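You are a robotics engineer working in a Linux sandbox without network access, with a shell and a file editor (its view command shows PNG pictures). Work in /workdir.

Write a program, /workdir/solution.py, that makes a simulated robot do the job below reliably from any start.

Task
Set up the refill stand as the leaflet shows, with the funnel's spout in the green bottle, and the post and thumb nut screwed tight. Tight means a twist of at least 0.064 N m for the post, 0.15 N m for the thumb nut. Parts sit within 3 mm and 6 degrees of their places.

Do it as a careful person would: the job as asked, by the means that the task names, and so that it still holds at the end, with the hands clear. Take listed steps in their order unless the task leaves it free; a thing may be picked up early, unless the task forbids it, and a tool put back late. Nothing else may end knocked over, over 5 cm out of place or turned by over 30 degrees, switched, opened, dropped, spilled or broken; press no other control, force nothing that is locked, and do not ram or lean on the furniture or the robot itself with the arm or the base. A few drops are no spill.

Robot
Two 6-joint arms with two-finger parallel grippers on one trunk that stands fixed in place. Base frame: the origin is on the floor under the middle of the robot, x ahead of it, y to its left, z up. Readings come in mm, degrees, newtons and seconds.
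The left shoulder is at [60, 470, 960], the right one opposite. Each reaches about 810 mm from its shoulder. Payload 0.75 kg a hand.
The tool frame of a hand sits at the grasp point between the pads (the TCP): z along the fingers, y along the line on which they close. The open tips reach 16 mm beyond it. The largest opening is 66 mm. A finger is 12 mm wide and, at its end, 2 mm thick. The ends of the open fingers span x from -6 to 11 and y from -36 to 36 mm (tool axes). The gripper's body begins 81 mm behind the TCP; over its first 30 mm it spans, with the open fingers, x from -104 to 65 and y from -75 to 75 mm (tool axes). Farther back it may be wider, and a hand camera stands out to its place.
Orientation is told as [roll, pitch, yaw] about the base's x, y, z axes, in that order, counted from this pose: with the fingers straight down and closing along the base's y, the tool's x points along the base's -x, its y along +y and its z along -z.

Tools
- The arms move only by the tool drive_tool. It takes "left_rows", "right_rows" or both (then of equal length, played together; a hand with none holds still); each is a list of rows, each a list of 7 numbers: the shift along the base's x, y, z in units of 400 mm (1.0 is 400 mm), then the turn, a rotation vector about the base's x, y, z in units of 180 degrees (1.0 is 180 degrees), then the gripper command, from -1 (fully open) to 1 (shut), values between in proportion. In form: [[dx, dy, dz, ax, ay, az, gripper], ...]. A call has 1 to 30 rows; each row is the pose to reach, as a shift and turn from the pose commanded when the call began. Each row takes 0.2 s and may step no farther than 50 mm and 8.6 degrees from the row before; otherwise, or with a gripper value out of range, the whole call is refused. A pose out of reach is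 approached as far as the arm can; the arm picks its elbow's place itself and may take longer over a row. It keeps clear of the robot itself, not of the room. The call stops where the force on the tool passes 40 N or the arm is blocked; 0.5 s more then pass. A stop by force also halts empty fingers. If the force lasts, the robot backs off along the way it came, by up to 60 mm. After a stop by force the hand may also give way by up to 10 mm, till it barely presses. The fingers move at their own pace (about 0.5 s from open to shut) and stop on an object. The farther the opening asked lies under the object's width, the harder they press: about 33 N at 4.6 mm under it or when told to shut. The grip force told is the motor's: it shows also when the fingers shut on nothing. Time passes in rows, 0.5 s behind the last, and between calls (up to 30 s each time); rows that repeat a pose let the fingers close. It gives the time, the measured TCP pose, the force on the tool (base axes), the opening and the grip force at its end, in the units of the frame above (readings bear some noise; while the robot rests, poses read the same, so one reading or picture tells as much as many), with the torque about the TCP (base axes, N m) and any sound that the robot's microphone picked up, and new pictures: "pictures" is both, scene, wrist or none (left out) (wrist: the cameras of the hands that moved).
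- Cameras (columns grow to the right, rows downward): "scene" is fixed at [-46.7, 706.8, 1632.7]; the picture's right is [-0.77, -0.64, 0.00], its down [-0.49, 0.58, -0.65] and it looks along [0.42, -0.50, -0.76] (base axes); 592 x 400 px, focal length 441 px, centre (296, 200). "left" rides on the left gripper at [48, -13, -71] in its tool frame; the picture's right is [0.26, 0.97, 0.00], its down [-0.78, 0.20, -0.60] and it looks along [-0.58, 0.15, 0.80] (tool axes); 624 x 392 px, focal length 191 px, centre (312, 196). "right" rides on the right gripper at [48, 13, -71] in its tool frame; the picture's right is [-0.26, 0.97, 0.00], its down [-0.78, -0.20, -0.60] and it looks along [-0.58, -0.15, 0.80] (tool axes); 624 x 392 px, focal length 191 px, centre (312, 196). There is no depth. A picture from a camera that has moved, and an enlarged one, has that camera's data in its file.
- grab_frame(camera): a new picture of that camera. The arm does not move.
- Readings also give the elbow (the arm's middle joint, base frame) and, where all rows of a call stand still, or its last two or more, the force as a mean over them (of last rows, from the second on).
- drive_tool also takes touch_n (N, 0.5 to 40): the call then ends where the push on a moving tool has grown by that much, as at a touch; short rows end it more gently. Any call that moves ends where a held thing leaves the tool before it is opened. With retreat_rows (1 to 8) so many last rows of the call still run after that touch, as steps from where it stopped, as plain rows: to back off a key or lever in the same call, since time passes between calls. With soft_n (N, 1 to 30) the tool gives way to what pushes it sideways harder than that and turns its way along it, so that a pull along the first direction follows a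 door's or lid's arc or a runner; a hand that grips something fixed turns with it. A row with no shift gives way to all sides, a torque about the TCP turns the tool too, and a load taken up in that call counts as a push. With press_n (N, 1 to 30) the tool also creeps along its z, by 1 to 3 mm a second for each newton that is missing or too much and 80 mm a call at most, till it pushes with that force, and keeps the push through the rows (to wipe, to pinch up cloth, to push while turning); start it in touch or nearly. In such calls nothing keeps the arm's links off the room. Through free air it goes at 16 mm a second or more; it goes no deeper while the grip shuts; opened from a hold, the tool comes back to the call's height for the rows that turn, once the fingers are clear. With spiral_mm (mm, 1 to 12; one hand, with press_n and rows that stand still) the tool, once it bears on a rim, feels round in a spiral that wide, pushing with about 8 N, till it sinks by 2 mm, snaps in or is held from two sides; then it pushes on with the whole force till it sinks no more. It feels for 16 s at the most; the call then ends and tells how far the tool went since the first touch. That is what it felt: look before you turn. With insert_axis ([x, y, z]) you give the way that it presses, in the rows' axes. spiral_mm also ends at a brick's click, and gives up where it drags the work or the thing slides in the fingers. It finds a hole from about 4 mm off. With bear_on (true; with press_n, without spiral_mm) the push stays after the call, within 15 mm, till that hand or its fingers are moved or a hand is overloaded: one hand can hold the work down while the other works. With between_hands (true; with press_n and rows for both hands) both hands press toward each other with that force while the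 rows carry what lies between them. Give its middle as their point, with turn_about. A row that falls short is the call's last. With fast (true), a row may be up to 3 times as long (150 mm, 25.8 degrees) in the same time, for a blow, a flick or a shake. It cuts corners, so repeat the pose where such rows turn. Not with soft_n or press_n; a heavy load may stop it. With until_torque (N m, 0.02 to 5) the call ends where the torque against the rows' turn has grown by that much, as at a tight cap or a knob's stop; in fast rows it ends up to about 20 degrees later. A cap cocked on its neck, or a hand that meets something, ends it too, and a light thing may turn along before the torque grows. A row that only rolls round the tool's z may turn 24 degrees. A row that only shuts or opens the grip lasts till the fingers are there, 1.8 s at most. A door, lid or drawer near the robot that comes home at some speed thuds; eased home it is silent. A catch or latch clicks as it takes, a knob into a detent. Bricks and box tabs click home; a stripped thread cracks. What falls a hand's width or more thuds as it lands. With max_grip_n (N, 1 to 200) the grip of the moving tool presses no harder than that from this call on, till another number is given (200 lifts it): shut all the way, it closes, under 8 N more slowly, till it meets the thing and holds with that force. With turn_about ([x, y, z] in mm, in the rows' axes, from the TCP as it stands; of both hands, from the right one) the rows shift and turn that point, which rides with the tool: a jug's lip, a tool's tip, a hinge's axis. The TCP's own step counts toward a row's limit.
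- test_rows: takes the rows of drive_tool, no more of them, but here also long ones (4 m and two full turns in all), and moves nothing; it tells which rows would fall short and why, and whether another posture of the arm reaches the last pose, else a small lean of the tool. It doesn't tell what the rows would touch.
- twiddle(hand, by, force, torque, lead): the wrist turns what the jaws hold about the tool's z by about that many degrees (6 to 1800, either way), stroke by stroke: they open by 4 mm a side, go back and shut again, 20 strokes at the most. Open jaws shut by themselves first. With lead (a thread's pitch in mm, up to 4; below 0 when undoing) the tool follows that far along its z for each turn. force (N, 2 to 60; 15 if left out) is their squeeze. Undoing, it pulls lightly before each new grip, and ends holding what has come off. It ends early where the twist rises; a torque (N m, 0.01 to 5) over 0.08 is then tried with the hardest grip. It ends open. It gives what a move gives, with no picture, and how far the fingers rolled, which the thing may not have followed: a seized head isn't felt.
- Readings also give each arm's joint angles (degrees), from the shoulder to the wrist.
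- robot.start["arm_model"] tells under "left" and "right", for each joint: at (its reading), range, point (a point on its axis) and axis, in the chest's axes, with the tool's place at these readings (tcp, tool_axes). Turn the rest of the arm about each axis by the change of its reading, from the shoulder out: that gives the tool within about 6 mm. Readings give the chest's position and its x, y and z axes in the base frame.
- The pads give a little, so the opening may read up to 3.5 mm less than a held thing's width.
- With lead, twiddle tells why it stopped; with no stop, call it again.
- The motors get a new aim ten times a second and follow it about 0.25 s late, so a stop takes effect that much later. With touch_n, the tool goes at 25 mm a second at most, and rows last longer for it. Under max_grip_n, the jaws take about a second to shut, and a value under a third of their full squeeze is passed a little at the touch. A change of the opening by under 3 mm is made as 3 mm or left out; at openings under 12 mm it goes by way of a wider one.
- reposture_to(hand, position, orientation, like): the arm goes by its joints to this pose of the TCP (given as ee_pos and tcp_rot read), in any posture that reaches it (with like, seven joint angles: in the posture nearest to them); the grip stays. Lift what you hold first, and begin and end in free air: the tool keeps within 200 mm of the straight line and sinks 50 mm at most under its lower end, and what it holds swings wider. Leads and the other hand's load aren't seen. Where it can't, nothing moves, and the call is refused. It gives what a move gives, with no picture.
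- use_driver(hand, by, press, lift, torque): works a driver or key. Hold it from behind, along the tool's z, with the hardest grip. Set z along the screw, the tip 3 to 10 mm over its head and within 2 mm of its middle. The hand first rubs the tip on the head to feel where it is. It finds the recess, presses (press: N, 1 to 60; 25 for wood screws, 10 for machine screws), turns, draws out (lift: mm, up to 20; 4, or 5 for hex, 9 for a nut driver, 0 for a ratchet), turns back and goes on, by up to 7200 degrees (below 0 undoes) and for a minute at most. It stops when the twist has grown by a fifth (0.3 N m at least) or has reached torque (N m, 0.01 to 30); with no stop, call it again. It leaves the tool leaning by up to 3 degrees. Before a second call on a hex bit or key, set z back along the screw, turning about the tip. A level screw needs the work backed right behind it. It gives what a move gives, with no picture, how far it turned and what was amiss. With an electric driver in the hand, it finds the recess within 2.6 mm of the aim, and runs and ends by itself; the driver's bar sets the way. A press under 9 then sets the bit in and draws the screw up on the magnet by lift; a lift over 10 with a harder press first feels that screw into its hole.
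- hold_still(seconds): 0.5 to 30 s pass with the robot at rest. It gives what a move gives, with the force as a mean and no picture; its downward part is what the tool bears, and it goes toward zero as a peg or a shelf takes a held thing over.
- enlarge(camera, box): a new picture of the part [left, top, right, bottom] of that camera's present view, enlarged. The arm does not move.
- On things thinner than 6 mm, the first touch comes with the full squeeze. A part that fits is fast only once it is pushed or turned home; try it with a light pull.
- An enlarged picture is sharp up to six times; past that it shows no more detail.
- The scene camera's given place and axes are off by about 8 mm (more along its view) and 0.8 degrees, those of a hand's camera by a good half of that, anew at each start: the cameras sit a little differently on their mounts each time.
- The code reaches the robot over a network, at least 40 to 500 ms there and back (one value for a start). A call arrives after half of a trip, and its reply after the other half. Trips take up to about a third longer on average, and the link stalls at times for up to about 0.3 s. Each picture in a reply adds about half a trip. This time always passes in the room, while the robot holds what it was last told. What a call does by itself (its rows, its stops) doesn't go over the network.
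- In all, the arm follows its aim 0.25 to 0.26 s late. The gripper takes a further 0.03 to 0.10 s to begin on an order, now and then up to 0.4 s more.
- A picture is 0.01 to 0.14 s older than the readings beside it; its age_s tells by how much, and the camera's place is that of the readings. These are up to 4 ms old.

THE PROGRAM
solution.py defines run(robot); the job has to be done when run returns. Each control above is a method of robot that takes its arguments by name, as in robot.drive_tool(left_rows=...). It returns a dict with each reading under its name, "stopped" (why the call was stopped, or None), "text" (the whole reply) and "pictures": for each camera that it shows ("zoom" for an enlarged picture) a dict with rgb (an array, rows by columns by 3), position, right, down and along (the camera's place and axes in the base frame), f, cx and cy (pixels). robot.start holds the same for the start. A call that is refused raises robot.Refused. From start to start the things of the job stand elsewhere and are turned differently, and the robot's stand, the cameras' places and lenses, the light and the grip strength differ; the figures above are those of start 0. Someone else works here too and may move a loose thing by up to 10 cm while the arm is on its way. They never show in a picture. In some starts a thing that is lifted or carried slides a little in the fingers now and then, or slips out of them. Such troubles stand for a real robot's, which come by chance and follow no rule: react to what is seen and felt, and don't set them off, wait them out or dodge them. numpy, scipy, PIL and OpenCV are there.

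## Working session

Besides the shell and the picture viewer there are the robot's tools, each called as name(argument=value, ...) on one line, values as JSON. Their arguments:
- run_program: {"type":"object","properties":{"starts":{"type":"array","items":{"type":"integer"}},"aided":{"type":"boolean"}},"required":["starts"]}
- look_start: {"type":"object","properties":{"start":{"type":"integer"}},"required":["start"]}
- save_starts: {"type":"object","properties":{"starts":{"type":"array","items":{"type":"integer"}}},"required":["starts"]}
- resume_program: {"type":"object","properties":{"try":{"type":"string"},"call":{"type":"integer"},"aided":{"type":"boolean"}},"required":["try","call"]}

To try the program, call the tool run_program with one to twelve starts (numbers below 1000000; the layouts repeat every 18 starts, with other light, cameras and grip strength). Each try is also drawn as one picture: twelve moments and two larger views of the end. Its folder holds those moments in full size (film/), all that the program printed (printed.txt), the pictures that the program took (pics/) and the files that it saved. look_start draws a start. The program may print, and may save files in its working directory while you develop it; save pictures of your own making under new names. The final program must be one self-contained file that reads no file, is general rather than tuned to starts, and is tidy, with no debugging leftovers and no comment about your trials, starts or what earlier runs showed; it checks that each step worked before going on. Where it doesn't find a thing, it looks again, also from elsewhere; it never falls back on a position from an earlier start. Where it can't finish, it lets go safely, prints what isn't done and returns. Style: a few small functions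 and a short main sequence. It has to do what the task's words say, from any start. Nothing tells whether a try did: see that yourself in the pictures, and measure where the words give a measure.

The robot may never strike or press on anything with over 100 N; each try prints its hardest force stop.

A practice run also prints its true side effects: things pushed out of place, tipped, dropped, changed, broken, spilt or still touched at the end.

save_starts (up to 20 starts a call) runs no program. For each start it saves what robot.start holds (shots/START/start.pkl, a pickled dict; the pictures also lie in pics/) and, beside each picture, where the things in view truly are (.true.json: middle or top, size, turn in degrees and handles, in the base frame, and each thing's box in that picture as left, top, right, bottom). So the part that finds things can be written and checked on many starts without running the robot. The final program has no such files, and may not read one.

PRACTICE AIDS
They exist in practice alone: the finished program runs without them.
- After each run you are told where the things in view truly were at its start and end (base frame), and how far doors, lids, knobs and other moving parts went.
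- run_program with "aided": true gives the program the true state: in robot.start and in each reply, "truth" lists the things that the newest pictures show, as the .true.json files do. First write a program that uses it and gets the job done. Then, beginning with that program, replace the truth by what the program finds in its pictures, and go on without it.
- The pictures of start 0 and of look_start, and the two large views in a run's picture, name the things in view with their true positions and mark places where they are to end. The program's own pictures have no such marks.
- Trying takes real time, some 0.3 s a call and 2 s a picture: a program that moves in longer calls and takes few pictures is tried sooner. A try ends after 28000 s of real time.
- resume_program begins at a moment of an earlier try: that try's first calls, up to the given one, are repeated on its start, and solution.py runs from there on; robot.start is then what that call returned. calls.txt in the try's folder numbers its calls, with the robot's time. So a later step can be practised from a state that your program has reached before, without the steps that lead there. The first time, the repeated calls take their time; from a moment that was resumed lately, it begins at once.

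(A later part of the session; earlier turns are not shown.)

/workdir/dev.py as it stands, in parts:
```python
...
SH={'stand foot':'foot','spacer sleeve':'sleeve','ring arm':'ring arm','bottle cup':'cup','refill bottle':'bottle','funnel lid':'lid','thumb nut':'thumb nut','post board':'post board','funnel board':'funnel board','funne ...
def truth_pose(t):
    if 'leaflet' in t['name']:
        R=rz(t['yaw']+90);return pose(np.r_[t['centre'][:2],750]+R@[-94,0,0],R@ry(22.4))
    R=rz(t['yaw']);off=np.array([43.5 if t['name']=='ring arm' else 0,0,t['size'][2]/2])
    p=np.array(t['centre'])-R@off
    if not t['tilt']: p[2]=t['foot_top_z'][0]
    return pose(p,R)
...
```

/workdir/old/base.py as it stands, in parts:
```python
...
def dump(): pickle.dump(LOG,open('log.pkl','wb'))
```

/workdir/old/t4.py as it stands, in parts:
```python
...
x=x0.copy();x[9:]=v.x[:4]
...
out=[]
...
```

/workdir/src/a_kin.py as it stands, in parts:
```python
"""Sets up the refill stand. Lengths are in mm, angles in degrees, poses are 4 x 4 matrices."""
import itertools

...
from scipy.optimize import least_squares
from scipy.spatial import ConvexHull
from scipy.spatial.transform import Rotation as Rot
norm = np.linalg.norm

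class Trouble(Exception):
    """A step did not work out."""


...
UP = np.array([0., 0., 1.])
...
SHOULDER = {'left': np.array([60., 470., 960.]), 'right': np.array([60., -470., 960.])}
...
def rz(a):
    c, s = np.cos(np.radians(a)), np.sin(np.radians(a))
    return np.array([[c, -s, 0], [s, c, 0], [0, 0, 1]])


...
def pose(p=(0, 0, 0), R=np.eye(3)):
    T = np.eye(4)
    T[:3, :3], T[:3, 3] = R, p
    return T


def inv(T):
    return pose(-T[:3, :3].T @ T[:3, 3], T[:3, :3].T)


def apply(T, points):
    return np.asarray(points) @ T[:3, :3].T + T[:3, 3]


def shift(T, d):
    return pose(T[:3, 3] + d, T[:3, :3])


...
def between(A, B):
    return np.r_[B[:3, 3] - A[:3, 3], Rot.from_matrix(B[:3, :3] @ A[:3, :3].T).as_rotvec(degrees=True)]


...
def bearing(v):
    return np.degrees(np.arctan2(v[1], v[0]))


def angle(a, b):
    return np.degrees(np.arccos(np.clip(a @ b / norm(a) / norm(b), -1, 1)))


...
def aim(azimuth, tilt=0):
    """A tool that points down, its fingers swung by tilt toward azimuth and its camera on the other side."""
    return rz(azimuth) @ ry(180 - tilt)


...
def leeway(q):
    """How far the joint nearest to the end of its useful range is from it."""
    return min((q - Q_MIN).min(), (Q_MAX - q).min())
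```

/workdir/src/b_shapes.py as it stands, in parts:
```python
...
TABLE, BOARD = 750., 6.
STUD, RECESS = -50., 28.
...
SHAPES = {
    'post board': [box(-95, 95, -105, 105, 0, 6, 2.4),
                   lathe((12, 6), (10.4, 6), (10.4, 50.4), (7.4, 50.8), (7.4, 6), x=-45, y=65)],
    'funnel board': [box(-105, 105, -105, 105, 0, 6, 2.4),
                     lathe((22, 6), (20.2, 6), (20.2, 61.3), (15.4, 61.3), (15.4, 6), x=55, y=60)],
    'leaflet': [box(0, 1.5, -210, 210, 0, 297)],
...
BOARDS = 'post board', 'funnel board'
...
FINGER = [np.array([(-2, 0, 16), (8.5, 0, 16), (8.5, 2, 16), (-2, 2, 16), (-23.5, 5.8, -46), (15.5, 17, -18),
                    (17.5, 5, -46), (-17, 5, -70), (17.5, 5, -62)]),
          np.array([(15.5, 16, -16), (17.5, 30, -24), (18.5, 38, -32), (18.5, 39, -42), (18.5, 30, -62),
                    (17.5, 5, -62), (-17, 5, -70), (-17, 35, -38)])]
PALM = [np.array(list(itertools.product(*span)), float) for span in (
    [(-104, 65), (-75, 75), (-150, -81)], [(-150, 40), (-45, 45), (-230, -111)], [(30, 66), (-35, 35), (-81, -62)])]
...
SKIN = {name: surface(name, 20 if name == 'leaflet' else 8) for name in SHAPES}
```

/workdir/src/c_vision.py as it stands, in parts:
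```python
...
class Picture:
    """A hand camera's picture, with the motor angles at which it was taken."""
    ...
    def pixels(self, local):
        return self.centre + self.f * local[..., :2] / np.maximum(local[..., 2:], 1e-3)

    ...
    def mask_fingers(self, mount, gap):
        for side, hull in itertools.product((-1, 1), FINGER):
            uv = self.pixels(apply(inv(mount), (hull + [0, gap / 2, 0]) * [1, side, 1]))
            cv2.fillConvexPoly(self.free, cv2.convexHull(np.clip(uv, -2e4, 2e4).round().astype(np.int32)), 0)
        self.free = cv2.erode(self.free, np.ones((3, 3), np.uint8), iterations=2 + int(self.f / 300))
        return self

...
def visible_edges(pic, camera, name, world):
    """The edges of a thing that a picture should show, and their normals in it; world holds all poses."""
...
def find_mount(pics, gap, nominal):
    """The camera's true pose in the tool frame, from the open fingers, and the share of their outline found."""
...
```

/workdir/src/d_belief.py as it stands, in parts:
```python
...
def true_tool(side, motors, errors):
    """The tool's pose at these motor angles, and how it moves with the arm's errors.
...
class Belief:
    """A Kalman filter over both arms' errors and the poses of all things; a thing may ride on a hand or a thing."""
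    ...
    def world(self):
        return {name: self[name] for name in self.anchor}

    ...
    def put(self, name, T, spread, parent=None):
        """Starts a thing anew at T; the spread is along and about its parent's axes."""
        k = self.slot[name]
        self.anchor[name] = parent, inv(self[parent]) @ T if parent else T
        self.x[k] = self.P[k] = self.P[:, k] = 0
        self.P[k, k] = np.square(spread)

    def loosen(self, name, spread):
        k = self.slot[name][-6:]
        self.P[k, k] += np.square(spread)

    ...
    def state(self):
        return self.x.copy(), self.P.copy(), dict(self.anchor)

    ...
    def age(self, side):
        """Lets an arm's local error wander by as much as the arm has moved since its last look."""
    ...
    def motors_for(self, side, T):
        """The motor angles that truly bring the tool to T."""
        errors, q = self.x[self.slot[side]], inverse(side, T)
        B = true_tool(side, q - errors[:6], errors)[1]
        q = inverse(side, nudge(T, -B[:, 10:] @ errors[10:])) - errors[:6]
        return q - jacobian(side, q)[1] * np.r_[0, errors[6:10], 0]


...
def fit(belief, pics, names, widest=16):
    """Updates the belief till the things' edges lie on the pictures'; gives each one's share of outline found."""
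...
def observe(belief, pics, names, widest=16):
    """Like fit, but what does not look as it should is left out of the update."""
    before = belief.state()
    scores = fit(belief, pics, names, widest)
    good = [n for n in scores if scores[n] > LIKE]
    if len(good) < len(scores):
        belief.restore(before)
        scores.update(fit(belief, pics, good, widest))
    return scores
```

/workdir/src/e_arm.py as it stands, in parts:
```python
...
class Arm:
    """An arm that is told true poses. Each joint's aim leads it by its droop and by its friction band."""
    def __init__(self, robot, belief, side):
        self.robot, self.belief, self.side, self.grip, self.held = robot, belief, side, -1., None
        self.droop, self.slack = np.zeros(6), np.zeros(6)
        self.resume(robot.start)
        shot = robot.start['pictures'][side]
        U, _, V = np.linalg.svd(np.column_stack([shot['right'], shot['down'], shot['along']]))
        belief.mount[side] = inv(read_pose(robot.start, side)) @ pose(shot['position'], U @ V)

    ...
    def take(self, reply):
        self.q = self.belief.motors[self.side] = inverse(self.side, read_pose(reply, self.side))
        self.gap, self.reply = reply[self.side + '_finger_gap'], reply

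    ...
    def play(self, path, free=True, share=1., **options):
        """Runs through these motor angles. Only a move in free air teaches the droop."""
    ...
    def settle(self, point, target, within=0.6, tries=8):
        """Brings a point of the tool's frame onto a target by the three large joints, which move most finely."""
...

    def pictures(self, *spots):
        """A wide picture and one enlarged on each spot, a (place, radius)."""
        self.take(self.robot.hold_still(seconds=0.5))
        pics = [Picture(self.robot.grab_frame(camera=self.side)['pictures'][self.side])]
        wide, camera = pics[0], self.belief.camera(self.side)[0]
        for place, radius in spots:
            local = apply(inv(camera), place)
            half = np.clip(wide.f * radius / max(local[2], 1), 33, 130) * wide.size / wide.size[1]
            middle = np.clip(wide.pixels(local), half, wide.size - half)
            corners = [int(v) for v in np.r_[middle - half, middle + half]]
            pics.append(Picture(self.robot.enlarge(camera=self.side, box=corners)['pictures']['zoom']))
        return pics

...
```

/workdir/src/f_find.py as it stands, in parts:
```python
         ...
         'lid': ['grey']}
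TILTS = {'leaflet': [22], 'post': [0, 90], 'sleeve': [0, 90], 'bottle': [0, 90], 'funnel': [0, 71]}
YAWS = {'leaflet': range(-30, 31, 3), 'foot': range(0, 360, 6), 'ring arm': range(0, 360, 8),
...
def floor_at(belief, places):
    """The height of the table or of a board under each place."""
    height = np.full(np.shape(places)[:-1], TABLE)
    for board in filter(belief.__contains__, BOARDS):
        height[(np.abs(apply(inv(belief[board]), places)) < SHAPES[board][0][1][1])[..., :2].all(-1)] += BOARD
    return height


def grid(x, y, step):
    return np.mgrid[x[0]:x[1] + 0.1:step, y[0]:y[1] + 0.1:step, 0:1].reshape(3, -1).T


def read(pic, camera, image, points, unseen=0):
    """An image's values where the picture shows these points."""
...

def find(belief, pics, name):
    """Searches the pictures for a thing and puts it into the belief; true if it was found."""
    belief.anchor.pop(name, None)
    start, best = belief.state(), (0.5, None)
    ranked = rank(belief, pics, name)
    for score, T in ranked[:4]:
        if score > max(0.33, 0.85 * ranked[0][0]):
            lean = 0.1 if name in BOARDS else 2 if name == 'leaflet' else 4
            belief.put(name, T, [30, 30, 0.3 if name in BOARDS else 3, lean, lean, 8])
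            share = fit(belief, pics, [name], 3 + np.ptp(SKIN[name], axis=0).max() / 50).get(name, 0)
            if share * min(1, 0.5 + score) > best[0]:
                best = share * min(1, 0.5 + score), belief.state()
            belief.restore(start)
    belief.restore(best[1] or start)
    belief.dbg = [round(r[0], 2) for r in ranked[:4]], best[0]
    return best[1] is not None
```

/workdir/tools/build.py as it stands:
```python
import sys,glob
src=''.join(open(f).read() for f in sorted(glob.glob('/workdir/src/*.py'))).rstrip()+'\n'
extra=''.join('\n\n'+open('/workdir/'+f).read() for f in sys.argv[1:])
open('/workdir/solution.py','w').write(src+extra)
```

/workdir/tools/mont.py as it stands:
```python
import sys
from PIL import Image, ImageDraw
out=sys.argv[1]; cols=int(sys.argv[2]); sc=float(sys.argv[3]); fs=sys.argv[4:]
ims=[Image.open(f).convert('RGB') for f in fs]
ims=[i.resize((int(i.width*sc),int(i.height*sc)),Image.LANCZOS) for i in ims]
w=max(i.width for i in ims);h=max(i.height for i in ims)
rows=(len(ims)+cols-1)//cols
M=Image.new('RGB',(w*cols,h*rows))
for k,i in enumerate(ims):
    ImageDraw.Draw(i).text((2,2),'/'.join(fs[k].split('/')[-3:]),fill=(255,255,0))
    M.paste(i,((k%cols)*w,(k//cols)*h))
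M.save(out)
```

```bash
cd /workdir && sed -i "s/'leaflet': \[22\]/'leaflet': [29]/" src/f_find.py && sed -i 's/R@ry(22.4)/R@ry(29)/' dev.py
cat > src/g_plan.py <<'E'
# ---------------------------------------------------------------- planning grasps and ways

# For each part: the heights at which it may be held, each with its width there.
GRIPS = {'post': [(133, 12), (105, 12)], 'sleeve': [(106, 22), (85, 22)], 'cup': [(18, 58)],
         'bottle': [(68, 38), (52, 38)], 'ring arm': [(21, 28)], 'thumb nut': [(10.5, 28)], 'funnel': [(78, 58)],
         'strainer': [(19, 58)], 'lid': [(23, 18)]}
THREADED = 'post', 'thumb nut'
HULLS = [ConvexHull(h).equations for h in FINGER + PALM]
BEYOND = np.vstack([grid((-180, 180), (150, 300), 12) + z * UP for z in (20, 50, 80)])
PLATFORM = grid((100, 180), (-700, 700), 20) + 836 * UP


class Scene:
    """What a hand has to keep clear of, as points; the things named are left out."""

    def __init__(self, belief, *without, extra=()):
        self.world = {n: T for n, T in belief.world().items() if n not in without}
        skins = [apply(T, SKIN[n]) for n, T in [*self.world.items(), *extra]]
        points = np.vstack([apply(self.world['post board'], BEYOND), PLATFORM, *skins])
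        self.points = points[points[:, 2] > TABLE + BOARD + 2]
        self.tree = cKDTree(self.points)
        self.boards = [(inv(self.world[b]), SHAPES[b][0][1][1, :2]) for b in BOARDS]

    def above_floor(self, points):
        over = sum((np.abs(apply(T, points)[:, :2]) < half + 4).all(1) for T, half in self.boards)
        return (points[:, 2] - TABLE - BOARD * over).min()

    def hand(self, T, gap):
        """The hand's clearance; its body is given a wider berth than its fingers."""
        fingers = np.vstack([(h + [0, gap / 2, 0]) * [1, side, 1] for h in FINGER for side in (-1, 1)])
        clear = min(self.above_floor(apply(T, fingers)) + 2, self.above_floor(apply(T, np.vstack(PALM))) - 6)
        if clear < 0:
            return clear
        p = apply(inv(T), self.points)
        p = p[(p[:, 2] < 45) & (np.abs(p[:, 1]) < 105) & (p[:, 0] < 95) & (p[:, 0] > -180)]
        p[:, 1] = np.abs(p[:, 1])
        for k, planes in enumerate(HULLS):
            offset, berth = (gap / 2, 0) if k < len(FINGER) else (0, 4)
            clear = min(clear, (planes[:, :3] @ p.T + (planes[:, 3] - planes[:, 1] * offset)[:, None]).max(0).min(initial=99) - berth)
        return clear

    def thing(self, name, T):
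        points = apply(T, SKIN[name][::2])
        return min(self.tree.query(points, distance_upper_bound=40)[0].min() - 2, self.above_floor(points))


def opening(width):
    return min(66, width + 22)


def hold(name, height, azimuth, tilt):
    """The tool's pose in the frame of a part that it holds at this height."""
    R = aim(azimuth, tilt)
    return pose(height * UP - R @ [0 if name in THREADED and not tilt else 2.5, 0, 8], R)


def backed(T, distance):
    return shift(T, -distance * T[:3, 2])


def strain(belief, side, poses):
    """How awkward these poses are for an arm; infinite if one is out of its reach."""
    room = min(leeway(belief.motors_for(side, T)) for T in poses)
    return np.inf if room < 0 else max(0, 14 - room) ** 2 / 30


def squeeze(scene, poses, gap):
    """How narrow it is for the hand in these poses; infinite if it does not fit."""
    cost = 0
    for T in poses:
        clear = scene.hand(T, gap)
        if clear < 1.5:
            return np.inf
        cost = max(cost, 30 / clear)
    return cost


def rise(name):
    """How far a part is lifted to get it clear."""
    return 65 if name in ('post', 'funnel') else 30


def stances(belief, sides, name, scene, T, lift, grip):
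    """For each azimuth, what it costs to have the hand on a part at T and to move it up by lift, for each arm."""
    height, width, tilt = grip
    costs = np.full((len(sides), 24), np.inf)
    for k in range(24):
        tool = T @ hold(name, height, 15 * k, tilt)
        if tool[2, 2] < 0.2:
            poses = [tool, backed(tool, 20), backed(tool, 50)]
            reach = np.array([strain(belief, side, [tool, poses[2], shift(tool, lift * UP)]) for side in sides])
            if reach.min() < np.inf:
                costs[:, k] = reach + squeeze(scene, poses + [shift(tool, lift * UP)], opening(width))
    return costs


Plan = collections.namedtuple('Plan', 'cost side grip pick place')


def plan_move(belief, name, start, goal, drop, sides=tuple(SHOULDER), coaxial=False):
    """The easiest way for one hand to take a part from start and lower it by drop into goal; or None."""
    here, there = (Scene(belief, name, extra=[(name, T)]) for T in (start, goal))
    best = None
    for tilt in [0] if coaxial else (0, 10, -10, 20, -20, 30, -30, 45, -45, 60, -60, 75, -75, 90, -90):
        for k, (height, width) in enumerate(GRIPS[name][:1] if coaxial else GRIPS[name]):
            base, grip = abs(tilt) / 12 + 2 * k + 2 * (tilt < 0), (height, width, tilt)
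            if best and base + 6 > best.cost:
                continue
            pick = stances(belief, sides, name, here, start, rise(name), grip)
            if pick.min() < np.inf:
                cost = base + pick[:, :, None] + stances(belief, sides, name, there, goal, drop + 15, grip)[:, None]
                if name == 'ring arm':
                    cost += np.where(np.eye(24), 0, np.inf)
                s, a, b = np.unravel_index(cost.argmin(), cost.shape)
                if cost.min() < (best.cost if best else np.inf):
                    best = Plan(cost.min(), sides[s], grip, 15 * a, 15 * b)
    return best


def joint_steps(a, b):
    n = int(np.abs((b - a) / [4, 4, 4, 7, 7, 8]).max()) + 1
    return [a + (b - a) * (i + 1) / n for i in range(n)]


def plan_way(arm, T):
    """Motor angles that take the hand, and what it holds, well clear of everything to T."""
    belief, side = arm.belief, arm.side
    scene, goal = Scene(belief, arm.held), belief.motors_for(side, T)
    errors, carried = belief.x[belief.slot[side]], arm.held and inv(arm.tool) @ belief[arm.held]

    def clear(q):
        tool = true_tool(side, q, errors)[0]
        return min(scene.hand(tool, arm.gap), scene.thing(arm.held, tool @ carried) if arm.held else 99)

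    def raised(T, height, inward):
        toward = (SHOULDER[side] - T[:3, 3]) * [1, 1, 0]
        return belief.motors_for(side, shift(T, height * UP + inward * toward / norm(toward)))

    wanted, best = min(22, clear(arm.q) - 1, clear(goal) - 1), (-np.inf, None)
    halfway = true_tool(side, (arm.q + goal) / 2, errors)[0]
    top = max(arm.tool[2, 3], T[2, 3])
    routes = [[]]
    for height, inward in itertools.product((0, 35, 70, 110, 160, 220), (0, 50, 120)):
        ends = [raised(P, top + height - P[2, 3], inward) for P in (arm.tool, halfway, T)]
        routes += [ends[:1], ends[1:2], ends[2:], ends[::2], ends]
    for via in routes:
        if all(leeway(q) > -3 for q in via):
            stops = [arm.q, *via, goal]
            path, least = [q for a, b in zip(stops, stops[1:]) for q in joint_steps(a, b)], np.inf
            for q in path:
                least = min(least, clear(q))
                if least <= best[0]:
                    break
            best = max(best, (least, path), key=lambda b: b[0])
            if least >= wanted:
                break
    if best[0] < min(wanted, 4):
        raise Trouble('no clear way for the %s hand' % side)
    return best[1]
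E
sed -i 's/^import itertools/import collections\nimport itertools/; s/from scipy.spatial import ConvexHull/from scipy.spatial import ConvexHull, cKDTree/' src/a_kin.py
cat >> dev.py <<'E'
def layout(s):
    TR={}
    for f in glob.glob(f'/workdir/shots/{s%18}/pics/*.true.json'):
        d=json.load(open(f));d=d if isinstance(d,list) else d.get('things') or list(d.values())[0]
        for t in d:
            if t['name'] in SH and 'size' in t: TR[SH[t['name']]]=t
    return TR
E
python3 - <<'E'
from dev import *
for s in range(18):
    TR=layout(s);print(s,[n for n in SHAPES if n not in TR],TR['foot']['centre'],TR['foot']['yaw'],[(n,t['tilt'],t['yaw']) for n,t in TR.items() if t['tilt']])
E
```

```text
0 ['funnel board', 'leaflet'] [476.0, -77.0, 765.0] -34.0 [('cup', 10, 124.0)]
1 [] [484.0, -81.0, 765.0] 158.0 []
2 [] [392.0, -19.0, 765.0] -180.0 [('lid', 13, -29.0)]
3 [] [296.0, -90.0, 765.0] 168.0 [('cup', 10, -167.0)]
4 ['leaflet'] [462.0, -84.0, 765.0] 41.0 [('funnel', 74, -67.0)]
5 [] [398.0, -156.0, 765.0] 98.0 [('ring arm', 5, -84.0), ('bottle', 90, -2.0), ('funnel', 75, -108.0), ('strainer', 14, -94.0)]
6 [] [364.0, -51.0, 765.0] 91.0 [('ring arm', 5, -40.0), ('bottle', 90, 84.0)]
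7 ['leaflet'] [491.0, -38.0, 765.0] 31.0 [('strainer', 12, 91.0), ('thumb nut', 25, 5.0)]
8 [] [362.0, -122.0, 765.0] 131.0 [('bottle', 90, 99.0), ('funnel', 70, 24.0)]
9 [] [442.0, 4.0, 765.0] 23.0 [('thumb nut', 24, 180.0)]
10 [] [343.0, -21.0, 765.0] 15.0 []
11 [] [392.0, -102.0, 765.0] 153.0 [('funnel', 67, -82.0), ('thumb nut', 18, -113.0)]
12 [] [434.0, -105.0, 765.0] -158.0 []
13 [] [477.0, -136.0, 765.0] -70.0 [('ring arm', 6, 101.0), ('bottle', 90, 103.0), ('strainer', 13, -26.0), ('thumb nut', 21, -39.0)]
14 [] [426.0, -72.0, 765.0] -89.0 [('thumb nut', 22, 169.0)]
15 [] [389.0, 40.0, 765.0] 19.0 [('funnel', 74, 119.0), ('strainer', 13, -76.0)]
16 [] [378.0, -69.0, 765.0] 17.0 [('cup', 9, 8.0), ('bottle', 74, -165.0), ('strainer', 10, -109.0)]
17 [] [436.0, -14.0, 765.0] -23.0 [('ring arm', 8, -29.0), ('funnel', 75, -106.0), ('strainer', 13, 110.0), ('thumb nut', 24, -86.0)]
```

```bash
cd /workdir && python3 - <<'E'
s=open('src/e_arm.py').read()
a=s.index("    def pictures(self")
s=s[:a]+'''    def travel(self, T):
        if not self.play(plan_way(self, T)):
            raise Trouble('the %s arm was stopped on its way' % self.side)

    def pictures(self, *spots):
        """A wide picture and one enlarged on each spot, a (place, radius)."""
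        self.take(self.robot.hold_still(seconds=0.5))
        wide = Picture(self.robot.grab_frame(camera=self.side)['pictures'][self.side], self.side, self.q)
        pics, camera = [wide], self.belief.camera(wide)[0]
        for place, radius in spots:
            local = apply(inv(camera), place)
            half = np.clip(wide.f * radius / max(local[2], 1), 33, 130) * wide.size / wide.size[1]
            middle = np.clip(wide.pixels(local), half, wide.size - half)
            corners = [int(v) for v in np.r_[middle - half, middle + half]]
            pics.append(Picture(self.robot.enlarge(camera=self.side, box=corners)['pictures']['zoom'], self.side, self.q))
        return pics

    def look(self, *spots):
        """Updates the belief from new pictures; gives how well each thing in view looks as it should."""
        self.pics = [p.mask_fingers(self.belief.mount[self.side], self.gap) for p in self.pictures(*spots)]
        self.belief.age(self.side)
        return observe(self.belief, self.pics, [n for n in self.belief.anchor if n != 'leaflet'])

    def calibrate(self):
        """Finds how the camera sits on the hand."""
        pics = self.pictures((self.tool[:3, 3], 45))
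        self.belief.mount[self.side], found = find_mount(pics, self.gap, self.belief.mount[self.side])
        return found
'''
open('src/e_arm.py','w').write(s+'\n\n')
s=open('src/d_belief.py').read()
s=s.replace('''    """Like fit, but what does not look as it should is left out of the update."""
''','''    """Like fit, but what does not look as it should is left out of the update."""
    if not names:
        return {}
''')
open('src/d_belief.py','w').write(s)
s=open('src/f_find.py').read()
s=s.replace('''            lean = 0.1 if name in BOARDS else 2 if name == 'leaflet' else 4
            belief.put(name, T, [30, 30, 0.3 if name in BOARDS else 3, lean, lean, 8])
''','''            belief.put(name, T, rest_spread(belief, name, T))
''')
s=s.replace('''def find(belief''','''def rest_spread(belief, name, T):
    """How far a thing may be off a guess: little in height and lean where it stands on a level floor."""
    skin = apply(T, SKIN[name])
    around = skin + 6 * (skin - skin.mean(0)) / norm(skin - skin.mean(0), axis=1, keepdims=True)
    if name in BOARDS or T[2, 2] > 0.99 and not np.ptp(floor_at(belief, around)):
        return [30, 30, 0.3, 0.3, 0.3, 8]
    return [30, 30, 3, 8, 8, 8]


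def find(belief''')
s=s.replace("    belief.dbg = [round(r[0], 2) for r in ranked[:4]], best[0]\n","    note('find', name, np.array([r[0] for r in ranked[:4]]), round(best[0], 2))\n")
open('src/f_find.py','w').write(s+'\n\n')
open('src/g_plan.py','a').write('\n\n')
s=open('src/a_kin.py').read()
s=s.replace('''class Trouble''','''def note(*words):
    pass


class Trouble''')
open('src/a_kin.py','w').write(s)
E
cat > src/h_job.py <<'E'
# ---------------------------------------------------------------- the job

OWN = {'right': ['post board', 'foot', 'sleeve', 'ring arm', 'thumb nut', 'post'],
       'left': ['funnel board', 'leaflet', 'cup', 'bottle', 'strainer', 'funnel', 'lid']}
VIEWS = {'right': [(260, -300, 0, 0), (330, -310, 0, 12), (290, -130, 20, 8), (250, -400, -15, 5), (400, -200, 10, 10)],
         'left': [(260, 200, 0, 0), (330, 210, 0, 12), (290, 70, -20, 8), (250, 300, 15, 5), (400, 130, -10, 10)]}
HOLDER = pose([-45, 65, BOARD])


def parking(side):
    return pose([240, 0.95 * SHOULDER[side][1], 1070], aim(0))


class Job:
    def __init__(self, robot):
        self.robot, self.belief = robot, Belief()
        self.arms = {side: Arm(robot, self.belief, side) for side in SHOULDER}

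    def use(self, side):
        """Gives an arm, with the other one out of its way."""
        for arm in self.arms.values():
            if arm.side != side and norm(arm.tool[:3, 3] - parking(arm.side)[:3, 3]) > 60:
                self.go(arm, parking(arm.side))
        return self.arms[side]

    def go(self, arm, T):
        if all(board in self.belief for board in BOARDS):
            return arm.travel(T)
        if arm.tool[2, 3] < 1000:
            arm.line(shift(arm.tool, (1040 - arm.tool[2, 3]) * UP), mm=40)
        arm.play(joint_steps(arm.q, self.belief.motors_for(arm.side, T)))

    def views(self, side, which):
        arm, pics = self.use(side), []
        arm.fingers(66)
        for x, y, azimuth, tilt in which:
            self.go(arm, pose([x, y, 1040], aim(azimuth, tilt)))
            if not arm.calibrated:
                arm.calibrated = arm.calibrate() > 0.7
            pics.append(arm.pictures()[0].mask_fingers(self.belief.mount[side], arm.gap))
        return pics

    def survey(self):
        belief, pics = self.belief, {}
        for side in ('left', 'right'):
            pics[side], board = self.views(side, VIEWS[side][:3]), OWN[side][0]
            if not find(belief, pics[side][:2], board):
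                raise Trouble('the %s is not found' % board)
            observe(belief, pics[side][2:], [board])
        find(belief, pics['right'], 'foot')
        for side in pics:
            note(side, observe(belief, pics[side], list(belief.anchor)))
        belief.put('post', belief['post board'] @ HOLDER, [1, 1, 0.3, 1, 1, 1], 'post board')
        note(observe(belief, pics['right'], ['post']))
        for side in pics:
            for name in OWN[side]:
                if name not in belief:
                    find(belief, pics[side], name)
E
sed -i 's/self.robot, self.belief, self.side, self.grip, self.held = robot, belief, side, -1., None/self.robot, self.belief, self.side = robot, belief, side\n        self.grip, self.held, self.calibrated = -1., None, False/' src/e_arm.py
cat > devlog.py <<'E'
import pickle, time as _time
np.set_printoptions(precision=2, suppress=True, linewidth=200)
_SH={'stand foot':'foot','spacer sleeve':'sleeve','ring arm':'ring arm','bottle cup':'cup','refill bottle':'bottle','funnel lid':'lid','thumb nut':'thumb nut','post board':'post board','funnel board':'funnel board','funnel':'funnel','post':'post','strainer':'strainer'}
_LOG=open('log.txt','w');_T0=_time.time();_NOW=[0.,0];_TRUTH={};_LOOKS=[]
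def _fmt(w):
    if isinstance(w,dict): return '{'+' '.join('%s:%.2f'%(k.replace(' board','B').replace(' ',''),v) for k,v in w.items())+'}'
    if isinstance(w,(float,np.floating)): return '%.2f'%w
    return str(w)
def note(*words):
    print('[%d %.0fs %.0fr]'%(_NOW[1],_NOW[0],_time.time()-_T0),*map(_fmt,words),file=_LOG,flush=True)
class Spy:
    def __init__(self,robot): self.r=robot;self.start=robot.start;self.Refused=robot.Refused
    def __getattr__(self,n):
        f=getattr(self.r,n)
        def g(**k):
            r=f(**k);_NOW[1]+=1;_NOW[0]=r.get('time',_NOW[0])
            for t in r.get('truth') or []:
                if t['name'] in _SH and 'size' in t: _TRUTH[_SH[t['name']]]=dict(t,at=_NOW[1])
            if r.get('stopped'): note('STOPPED',n,r['stopped'])
            for line in r['text'].split('\n'):
                if 'sound' in line or 'heard' in line: note('SOUND',line)
            if n in('twiddle',) or 'press_n' in k: note(n,[l for l in r['text'].split('\n') if not l.startswith(('left_','right_','chest','time'))])
            return r
        return g
def _draw(pic,cam,world):
    im=pic.rgb.copy()
    for n in world:
        e,_=visible_edges(pic,cam,n,world)
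        for uv,o in zip(pic.pixels(apply(inv(cam)@world[n],e[:,:3])),e[:,9]):
            cv2.circle(im,tuple((uv*16).round().astype(int).tolist()),9,(255,0,255) if o else (0,255,255),-1,cv2.LINE_AA,4)
    return im
_look=Arm.look
def _spylook(self,*spots,**k):
    before=self.belief.state()
    sc=_look(self,*spots,**k);n=_NOW[1]
    note('look',self.side,sc)
    cam=self.belief.camera(self.pics[0])[0]
    pickle.dump(dict(pics=[dict(rgb=cv2.imencode('.png',p.rgb)[1],f=p.f,cx=p.centre[0]+.5,cy=p.centre[1]+.5) for p in self.pics],side=self.side,q=self.q,gap=self.gap,before=before,after=self.belief.state(),motors=dict(self.belief.motors),mount=self.belief.mount,truth=dict(_TRUTH)),open('look%04d.pkl'%n,'wb'))
    return sc
Arm.look=_spylook
def compare(B,*names):
    for n in names or list(B.anchor):
        if n in _TRUTH and n in B:
            t=_TRUTH[n];T=B[n];mid=(SKIN[n].max(0)+SKIN[n].min(0))/2
            note('   ',n,'err',apply(T,mid)-t['centre'],'tilt %.1f/%s'%(angle(T[:3,2],UP),t['tilt']),'yaw %.1f/%s'%(bearing(T[:,0]),t['yaw']),t['centre'],'@',t['at'])
def status(a,*w):
    r=a.reply;note(*w,'tool',a.tool[:3,3],'gap',a.gap,'F',r[a.side+'_force'],'M',r[a.side+'_moment'],'grip',r[a.side+'_grasp_force'])
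E
cat > exp.py <<'E'
def run(robot):
    J=Job(Spy(robot));B=J.belief
    J.survey();compare(B)
    a=J.use('right')
    # pinch the stud, lift a little to weigh, then drag
    def G(): 
        p=apply(B['foot'],[STUD,0,27]);R=aim(bearing(p-SHOULDER['right']),15)
        return pose(p-R@[3,0,10],R)
    a.fingers(34)
    a.travel(backed(G(),50));a.look((apply(B['foot'],[0,0,16]),90));compare(B,'foot')
    a.line(backed(G(),15));a.look((apply(B['foot'],[STUD,0,16]),40));compare(B,'foot')
    note(a.settle(np.zeros(3),backed(G(),15)[:3,3],1))
    a.line(G(),mm=8);note(a.settle(np.zeros(3),G()[:3,3],1));status(a,'at stud')
    a.fingers(0);a.take(J.robot.hold_still(seconds=1));status(a,'shut')
    B.put('foot',B['foot'],[2,2,.3,.3,.3,2]);a.look();compare(B,'foot')
    p0=a.tool[:3,3].copy();T0=a.tool
    d=np.array([-70,-10,0.])
    for k in range(1,5):
        pb=a.tool[:3,3]
        a.line(shift(T0,d*k/4),mm=5,free=False);status(a,'drag',between(a.tool,shift(T0,d*k/4)))
        B.put('foot',shift(B['foot'],(a.tool[:3,3]-pb)*[1,1,0]),[2,2,1,1,1,6]);a.look();compare(B,'foot')
    T0=a.tool
    for k in range(1,4):
        c=apply(B['foot'],[STUD,0,27]);T=pose(c)@pose(R=rz(15))@pose(-c)@a.tool
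        a.line(T,mm=5,free=False);status(a,'turn',between(a.tool,T))
        B.put('foot',pose(c)@pose(R=rz(7))@pose(-c)@B['foot'],[2,2,1,1,1,8]);a.look();compare(B,'foot')
    T0=a.tool
    for k in range(1,3):
        a.line(shift(T0,[0,0,6*k]),mm=3,free=False);status(a,'lift',between(a.tool,shift(T0,[0,0,6*k])))
        B.loosen('foot',[1,1,3,3,3,1]);a.look();compare(B,'foot')
    a.line(T0,mm=3,free=False)
    a.fingers(34);a.line(backed(a.tool,60));B.loosen('foot',[1,1,3,3,3,1]);a.look();compare(B,'foot')
E
python3 tools/build.py devlog.py exp.py
```

```text
(no output)
```

run_program(starts=[12], aided=true)

```text
start 12: the program ran to its end; ended at 102 s after 78 calls; force stops 0; side effects: none; picture: runs/014_start12/film.png
truly, at the start (base frame, mm): stand foot middle [434.0, -105.0, 765.0], turned -158.0 degrees; spacer sleeve middle [478.0, -406.0, 815.0], turned -102.0 degrees; ring arm middle [418.0, -336.0, 771.0], turned -102.0 degrees; bottle cup middle [352.0, 227.0, 768.0], turned -85.0 degrees; refill bottle middle [465.0, 273.0, 802.0], turned 30.0 degrees; funnel middle [510.0, 165.0, 798.0], turned -63.0 degrees; strainer middle [408.0, 70.0, 766.0], turned 128.0 degrees; funnel lid middle [421.0, 175.0, 770.0], turned -85.0 degrees; post middle [499.0, -309.0, 839.0], turned -102.0 degrees; thumb nut middle [338.0, -347.0, 763.0], turned -129.0 degrees; funnel board middle [425.0, 175.0, 781.0], turned -85.0 degrees; post board middle [426.0, -338.0, 775.0], turned -102.0 degrees; refill stand leaflet middle [733.0, 111.0, 883.0], turned -87.0 degrees; crumpled wet wipe middle [694.0, -226.0, 762.0], its own corners [[628.0, -187.0, 778.0], [660.0, -263.0, 753.0], [730.0, -280.0, 770.0], [719.0, -183.0, 753.0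]], 54% lying open
truly, at the end (base frame, mm): stand foot middle [384.0, -135.0, 765.0], turned -161.0 degrees; spacer sleeve middle [478.0, -406.0, 815.0], turned -102.0 degrees; ring arm middle [418.0, -336.0, 771.0], turned -102.0 degrees; bottle cup middle [352.0, 227.0, 768.0], turned -85.0 degrees; refill bottle middle [465.0, 273.0, 802.0], turned 30.0 degrees; funnel middle [510.0, 165.0, 798.0], turned -63.0 degrees; strainer middle [408.0, 70.0, 766.0], turned 128.0 degrees; funnel lid middle [421.0, 175.0, 770.0], turned -85.0 degrees; thumb nut middle [338.0, -347.0, 763.0], turned -129.0 degrees; post board middle [426.0, -338.0, 775.0], turned -102.0 degrees; crumpled wet wipe middle [694.0, -226.0, 762.0], its own corners [[628.0, -187.0, 778.0], [660.0, -263.0, 753.0], [730.0, -280.0, 770.0], [719.0, -183.0, 753.0]], 54% lying open; funnel board middle [425.0, 175.0, 781.0], turned -85.0 degrees; refill stand leaflet middle [733.0, 111.0, 883.0], turned -87.0 degrees; fresh wet wipe middle [739.0, -341.0, 760.0], its own corners [[664.0, -323.0, 760.0], [664.0, -360.0, 760.0], [814.0, -360.0, 760.0], [814.0, -322.0, 760.0]], 65% lying open; pack of wet wipes middle [740.0, -342.0, 759.0]; plastic basket middle [773.0, -294.0, 788.0], turned -90.0 degrees
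```

```bash
cd /workdir && cat runs/014_start12/log.txt; cat runs/014_start12/printed.txt; tail -5 runs/014_start12/calls.txt
```

```text
[15 16s 15r] find funnel board [0.42 0.41 0.4  0.39] 0.62
[29 34s 30r] find post board [0.72 0.72 0.72 0.72] 0.84
[29 34s 34r] find foot [0.67 0.67 0.65 0.6 ] 0.77
[29 34s 34r] left {funnelB:0.69 postB:0.86 foot:0.75}
[29 34s 34r] right {funnelB:0.76 postB:0.83 foot:0.76}
[29 34s 34r] {post:0.77}
[29 34s 37r] find leaflet [0.6  0.59 0.59 0.59] 0.80
[29 34s 38r] find cup [0.87 0.87 0.86 0.68] 0.81
[29 34s 41r] find bottle [0.73 0.72 0.67 0.55] 0.79
[29 34s 41r] find strainer [0.86 0.85 0.52 0.46] 0.77
[29 34s 45r] find funnel [0.42 0.4  0.4  0.4 ] 0.54
[29 34s 45r] find lid [0.58 0.44 0.44 0.44] 0.67
[29 34s 47r] find sleeve [0.67 0.67 0.66 0.54] 0.84
[29 34s 49r] find ring arm [0.8  0.71 0.71 0.59] 0.82
[29 34s 50r] find thumb nut [0.72 0.31 0.29 0.26] 0.83
[29 34s 50r]     funnel board err [-0.11  4.85 -0.09] tilt 0.5/0 yaw -84.5/-85.0 [425.0, 175.0, 781.0] @ 29
[29 34s 50r]     post board err [0.42 2.01 0.89] tilt 0.2/0 yaw -102.4/-102.0 [426.0, -338.0, 775.0] @ 29
[29 34s 50r]     foot err [ 0.45  3.57 -0.33] tilt 0.6/0 yaw -157.6/-158.0 [434.0, -105.0, 765.0] @ 29
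[29 34s 50r]     post err [-0.21  2.34  0.14] tilt 0.5/0 yaw -102.4/-102.0 [499.0, -309.0, 839.0] @ 29
[29 34s 50r]     cup err [-0.63  4.29 -0.04] tilt 0.5/0 yaw 5.1/-85.0 [352.0, 227.0, 768.0] @ 29
[29 34s 50r]     bottle err [-0.39  4.   -1.98] tilt 0.9/0 yaw -14.7/30.0 [465.0, 273.0, 802.0] @ 29
[29 34s 50r]     strainer err [-0.03  4.91  1.36] tilt 1.9/0 yaw -5.1/128.0 [408.0, 70.0, 766.0] @ 29
[29 34s 50r]     funnel err [45.84  8.66 -9.31] tilt 53.4/0 yaw -167.9/-63.0 [510.0, 165.0, 798.0] @ 29
[29 34s 50r]     lid err [-1.75  4.2  -0.15] tilt 0.1/0 yaw -0.1/-85.0 [421.0, 175.0, 770.0] @ 29
[29 34s 50r]     sleeve err [-0.17  2.25 -0.17] tilt 0.1/0 yaw 4.2/-102.0 [478.0, -406.0, 815.0] @ 29
[29 34s 50r]     ring arm err [0.84 1.85 0.27] tilt 0.3/0 yaw -102.0/-102.0 [418.0, -336.0, 771.0] @ 29
[29 34s 50r]     thumb nut err [ 0.27  2.25 -0.09] tilt 0.2/0 yaw -14.4/-129.0 [338.0, -347.0, 763.0] @ 29
[34 59s 64r] look right {foot:0.84 strainer:0.80}
[34 59s 64r]     foot err [-0.02  3.   -0.39] tilt 0.4/0 yaw -157.7/-158.0 [434.0, -105.0, 765.0] @ 34
[38 62s 67r] look right {foot:0.85 strainer:0.79}
[38 62s 67r]     foot err [-0.01  3.07 -0.4 ] tilt 0.3/0 yaw -157.7/-158.0 [434.0, -105.0, 765.0] @ 38
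[40 64s 68r] 0.86
[42 66s 69r] 0.79
[42 66s 69r] at stud tool [481.21 -82.71 785.71] gap 34.10 F [1.2, 0.6, 1.1] M [-0.06, 0.04, 0.0] grip 0.10
[44 69s 72r] shut tool [480.73 -82.33 785.4 ] gap 7.20 F [0.5, 1.9, 4.1] M [-0.2, 0.12, -0.07] grip 32.70
[46 70s 73r] look right {foot:0.85 bottle:0.83 strainer:0.82 lid:0.59}
[46 70s 73r]     foot err [-0.09  3.1  -0.42] tilt 0.1/0 yaw -157.7/-158.0 [434.0, -105.0, 765.0] @ 46
[47 72s 75r] drag [-8.72  5.06 -0.27 -0.25  0.53  0.75] tool [472.07 -90.1  785.71] gap 7.20 F [11.1, 7.4, -5.3] M [0.0, 0.12, -0.05] grip 33.10
[49 73s 77r] look right {foot:0.86 bottle:0.80 strainer:0.83 lid:0.71}
[49 73s 77r]     foot err [-0.48  2.08 -0.18] tilt 0.3/0 yaw -157.9/-158.0 [426.0, -111.0, 765.0] @ 49
[50 75s 79r] drag [-15.19  10.43  -0.26  -0.22   0.81   1.6 ] tool [461.04 -97.97 785.7 ] gap 7.20 F [10.0, 5.5, -6.3] M [0.18, -0.16, -0.06] grip 33.40
[52 76s 81r] look right {foot:0.86 bottle:0.81 strainer:0.79 lid:0.71}
[52 76s 81r]     foot err [-0.95  2.33 -0.05] tilt 0.4/0 yaw -158.2/-158.0 [416.0, -118.0, 765.0] @ 52
[53 79s 83r] drag [-18.57  15.06  -0.99   0.15   0.73   1.96] tool [ 446.92 -105.11  786.43] gap 7.20 F [10.4, 4.4, -5.7] M [0.09, -0.02, -0.01] grip 32.80
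[55 80s 84r] look right {foot:0.86 bottle:0.84 strainer:0.79 lid:0.77}
[55 80s 84r]     foot err [-0.6   2.05 -0.09] tilt 0.4/0 yaw -158.4/-159.0 [402.0, -124.0, 765.0] @ 55
[56 82s 87r] drag [-19.18  16.81  -1.18  -0.06   0.7    2.61] tool [ 430.03 -109.36  786.62] gap 7.20 F [10.6, 2.0, -5.7] M [0.0, 0.05, -0.02] grip 32.90
[58 84s 88r] look right {postB:0.85 foot:0.83 bottle:0.81 strainer:0.80 lid:0.77}
[58 84s 88r]     foot err [-0.83  1.57  0.32] tilt 0.4/0 yaw -158.0/-158.0 [386.0, -128.0, 765.0] @ 58
[59 85s 90r] turn [ 0.64  1.67 -0.26  0.33 -0.8  -0.26] tool [ 429.33 -111.84  787.36] gap 7.20 F [-4.0, -3.2, -1.0] M [-0.06, -0.07, 0.01] grip 32.70
[61 86s 92r] look right {funnelB:0.86 foot:0.84 cup:0.76}
[61 86s 92r]     foot err [0.36 1.23 0.23] tilt 0.5/0 yaw -158.4/-159.0 [386.0, -129.0, 765.0] @ 61
[62 88s 93r] turn [ 0.67  0.35 -0.12  0.44 -0.85  0.  ] tool [ 431.32 -112.77  787.42] gap 7.20 F [-3.5, -2.9, -1.3] M [0.01, -0.25, -0.08] grip 32.70
[64 89s 95r] look right {foot:0.83 funnel:0.45}
[64 89s 95r]     foot err [-0.27  0.29 -0.06] tilt 0.6/0 yaw -158.4/-159.0 [386.0, -129.0, 765.0] @ 64
[65 90s 96r] turn [-0.21  0.69 -0.55  0.36 -0.8  -0.06] tool [ 432.53 -114.57  787.51] gap 7.20 F [-0.7, 0.2, -5.4] M [-0.02, -0.25, -0.05] grip 33.30
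[67 92s 98r] look right {funnelB:0.80 foot:0.80 funnel:0.13}
[67 92s 98r]     foot err [-0.3  0.  -0.5] tilt 0.4/0 yaw -157.8/-159.0 [386.0, -129.0, 765.0] @ 67
[68 93s 99r] lift [ 0.19  5.86  4.34  1.2  -1.04 -0.7 ] tool [ 432.63 -121.45  788.52] gap 7.20 F [-0.3, -0.5, -11.8] M [0.07, -0.4, 0.02] grip 33.20
[70 94s 101r] look right {funnelB:0.76 foot:0.78}
[70 94s 101r]     foot err [-0.39  0.07 -0.65] tilt 0.4/1 yaw -159.8/-161.0 [385.0, -133.0, 766.0] @ 70
[71 96s 102r] lift [ 0.23  8.37 10.53  1.75 -1.49 -0.6 ] tool [ 432.6  -123.97  788.33] gap 7.20 F [4.2, 2.2, -12.9] M [-0.07, -0.2, 0.11] grip 33.20
[73 97s 104r] look right {funnelB:0.75 foot:0.76 funnel:0.29}
[73 97s 104r]     foot err [ 0.15  0.21 -0.2 ] tilt 0.4/0 yaw -160.8/-162.0 [384.0, -135.0, 765.0] @ 73
[78 102s 108r] look right {funnelB:0.80 foot:0.77 bottle:0.77 strainer:0.77 funnel:0.28 lid:0.67}
[78 102s 108r]     foot err [ 0.42  0.66 -0.57] tilt 0.6/0 yaw -160.7/-161.0 [384.0, -135.0, 765.0] @ 78
74 98.9 s drive_tool
75 99.9 s drive_tool
76 101.3 s drive_tool
77 102.3 s hold_still
78 102.4 s grab_frame
```

```bash
cd /workdir && ls runs/014_start12/pics | grep png | head -14 | tr '\n' ' '; python3 tools/mont.py v/a.png 3 0.8 $(ls runs/014_start12/pics/*_left.png | sed -n 3,5p) $(ls runs/014_start12/pics/*_right.png | sed -n 3,5p)
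```

```text
000_left.png 000_right.png 000_scene.png 007_left.png 008_zoom.png 010_left.png 014_left.png 017_left.png 023_right.png 024_zoom.png 027_right.png 030_right.png 034_right.png 039_right.png 
```

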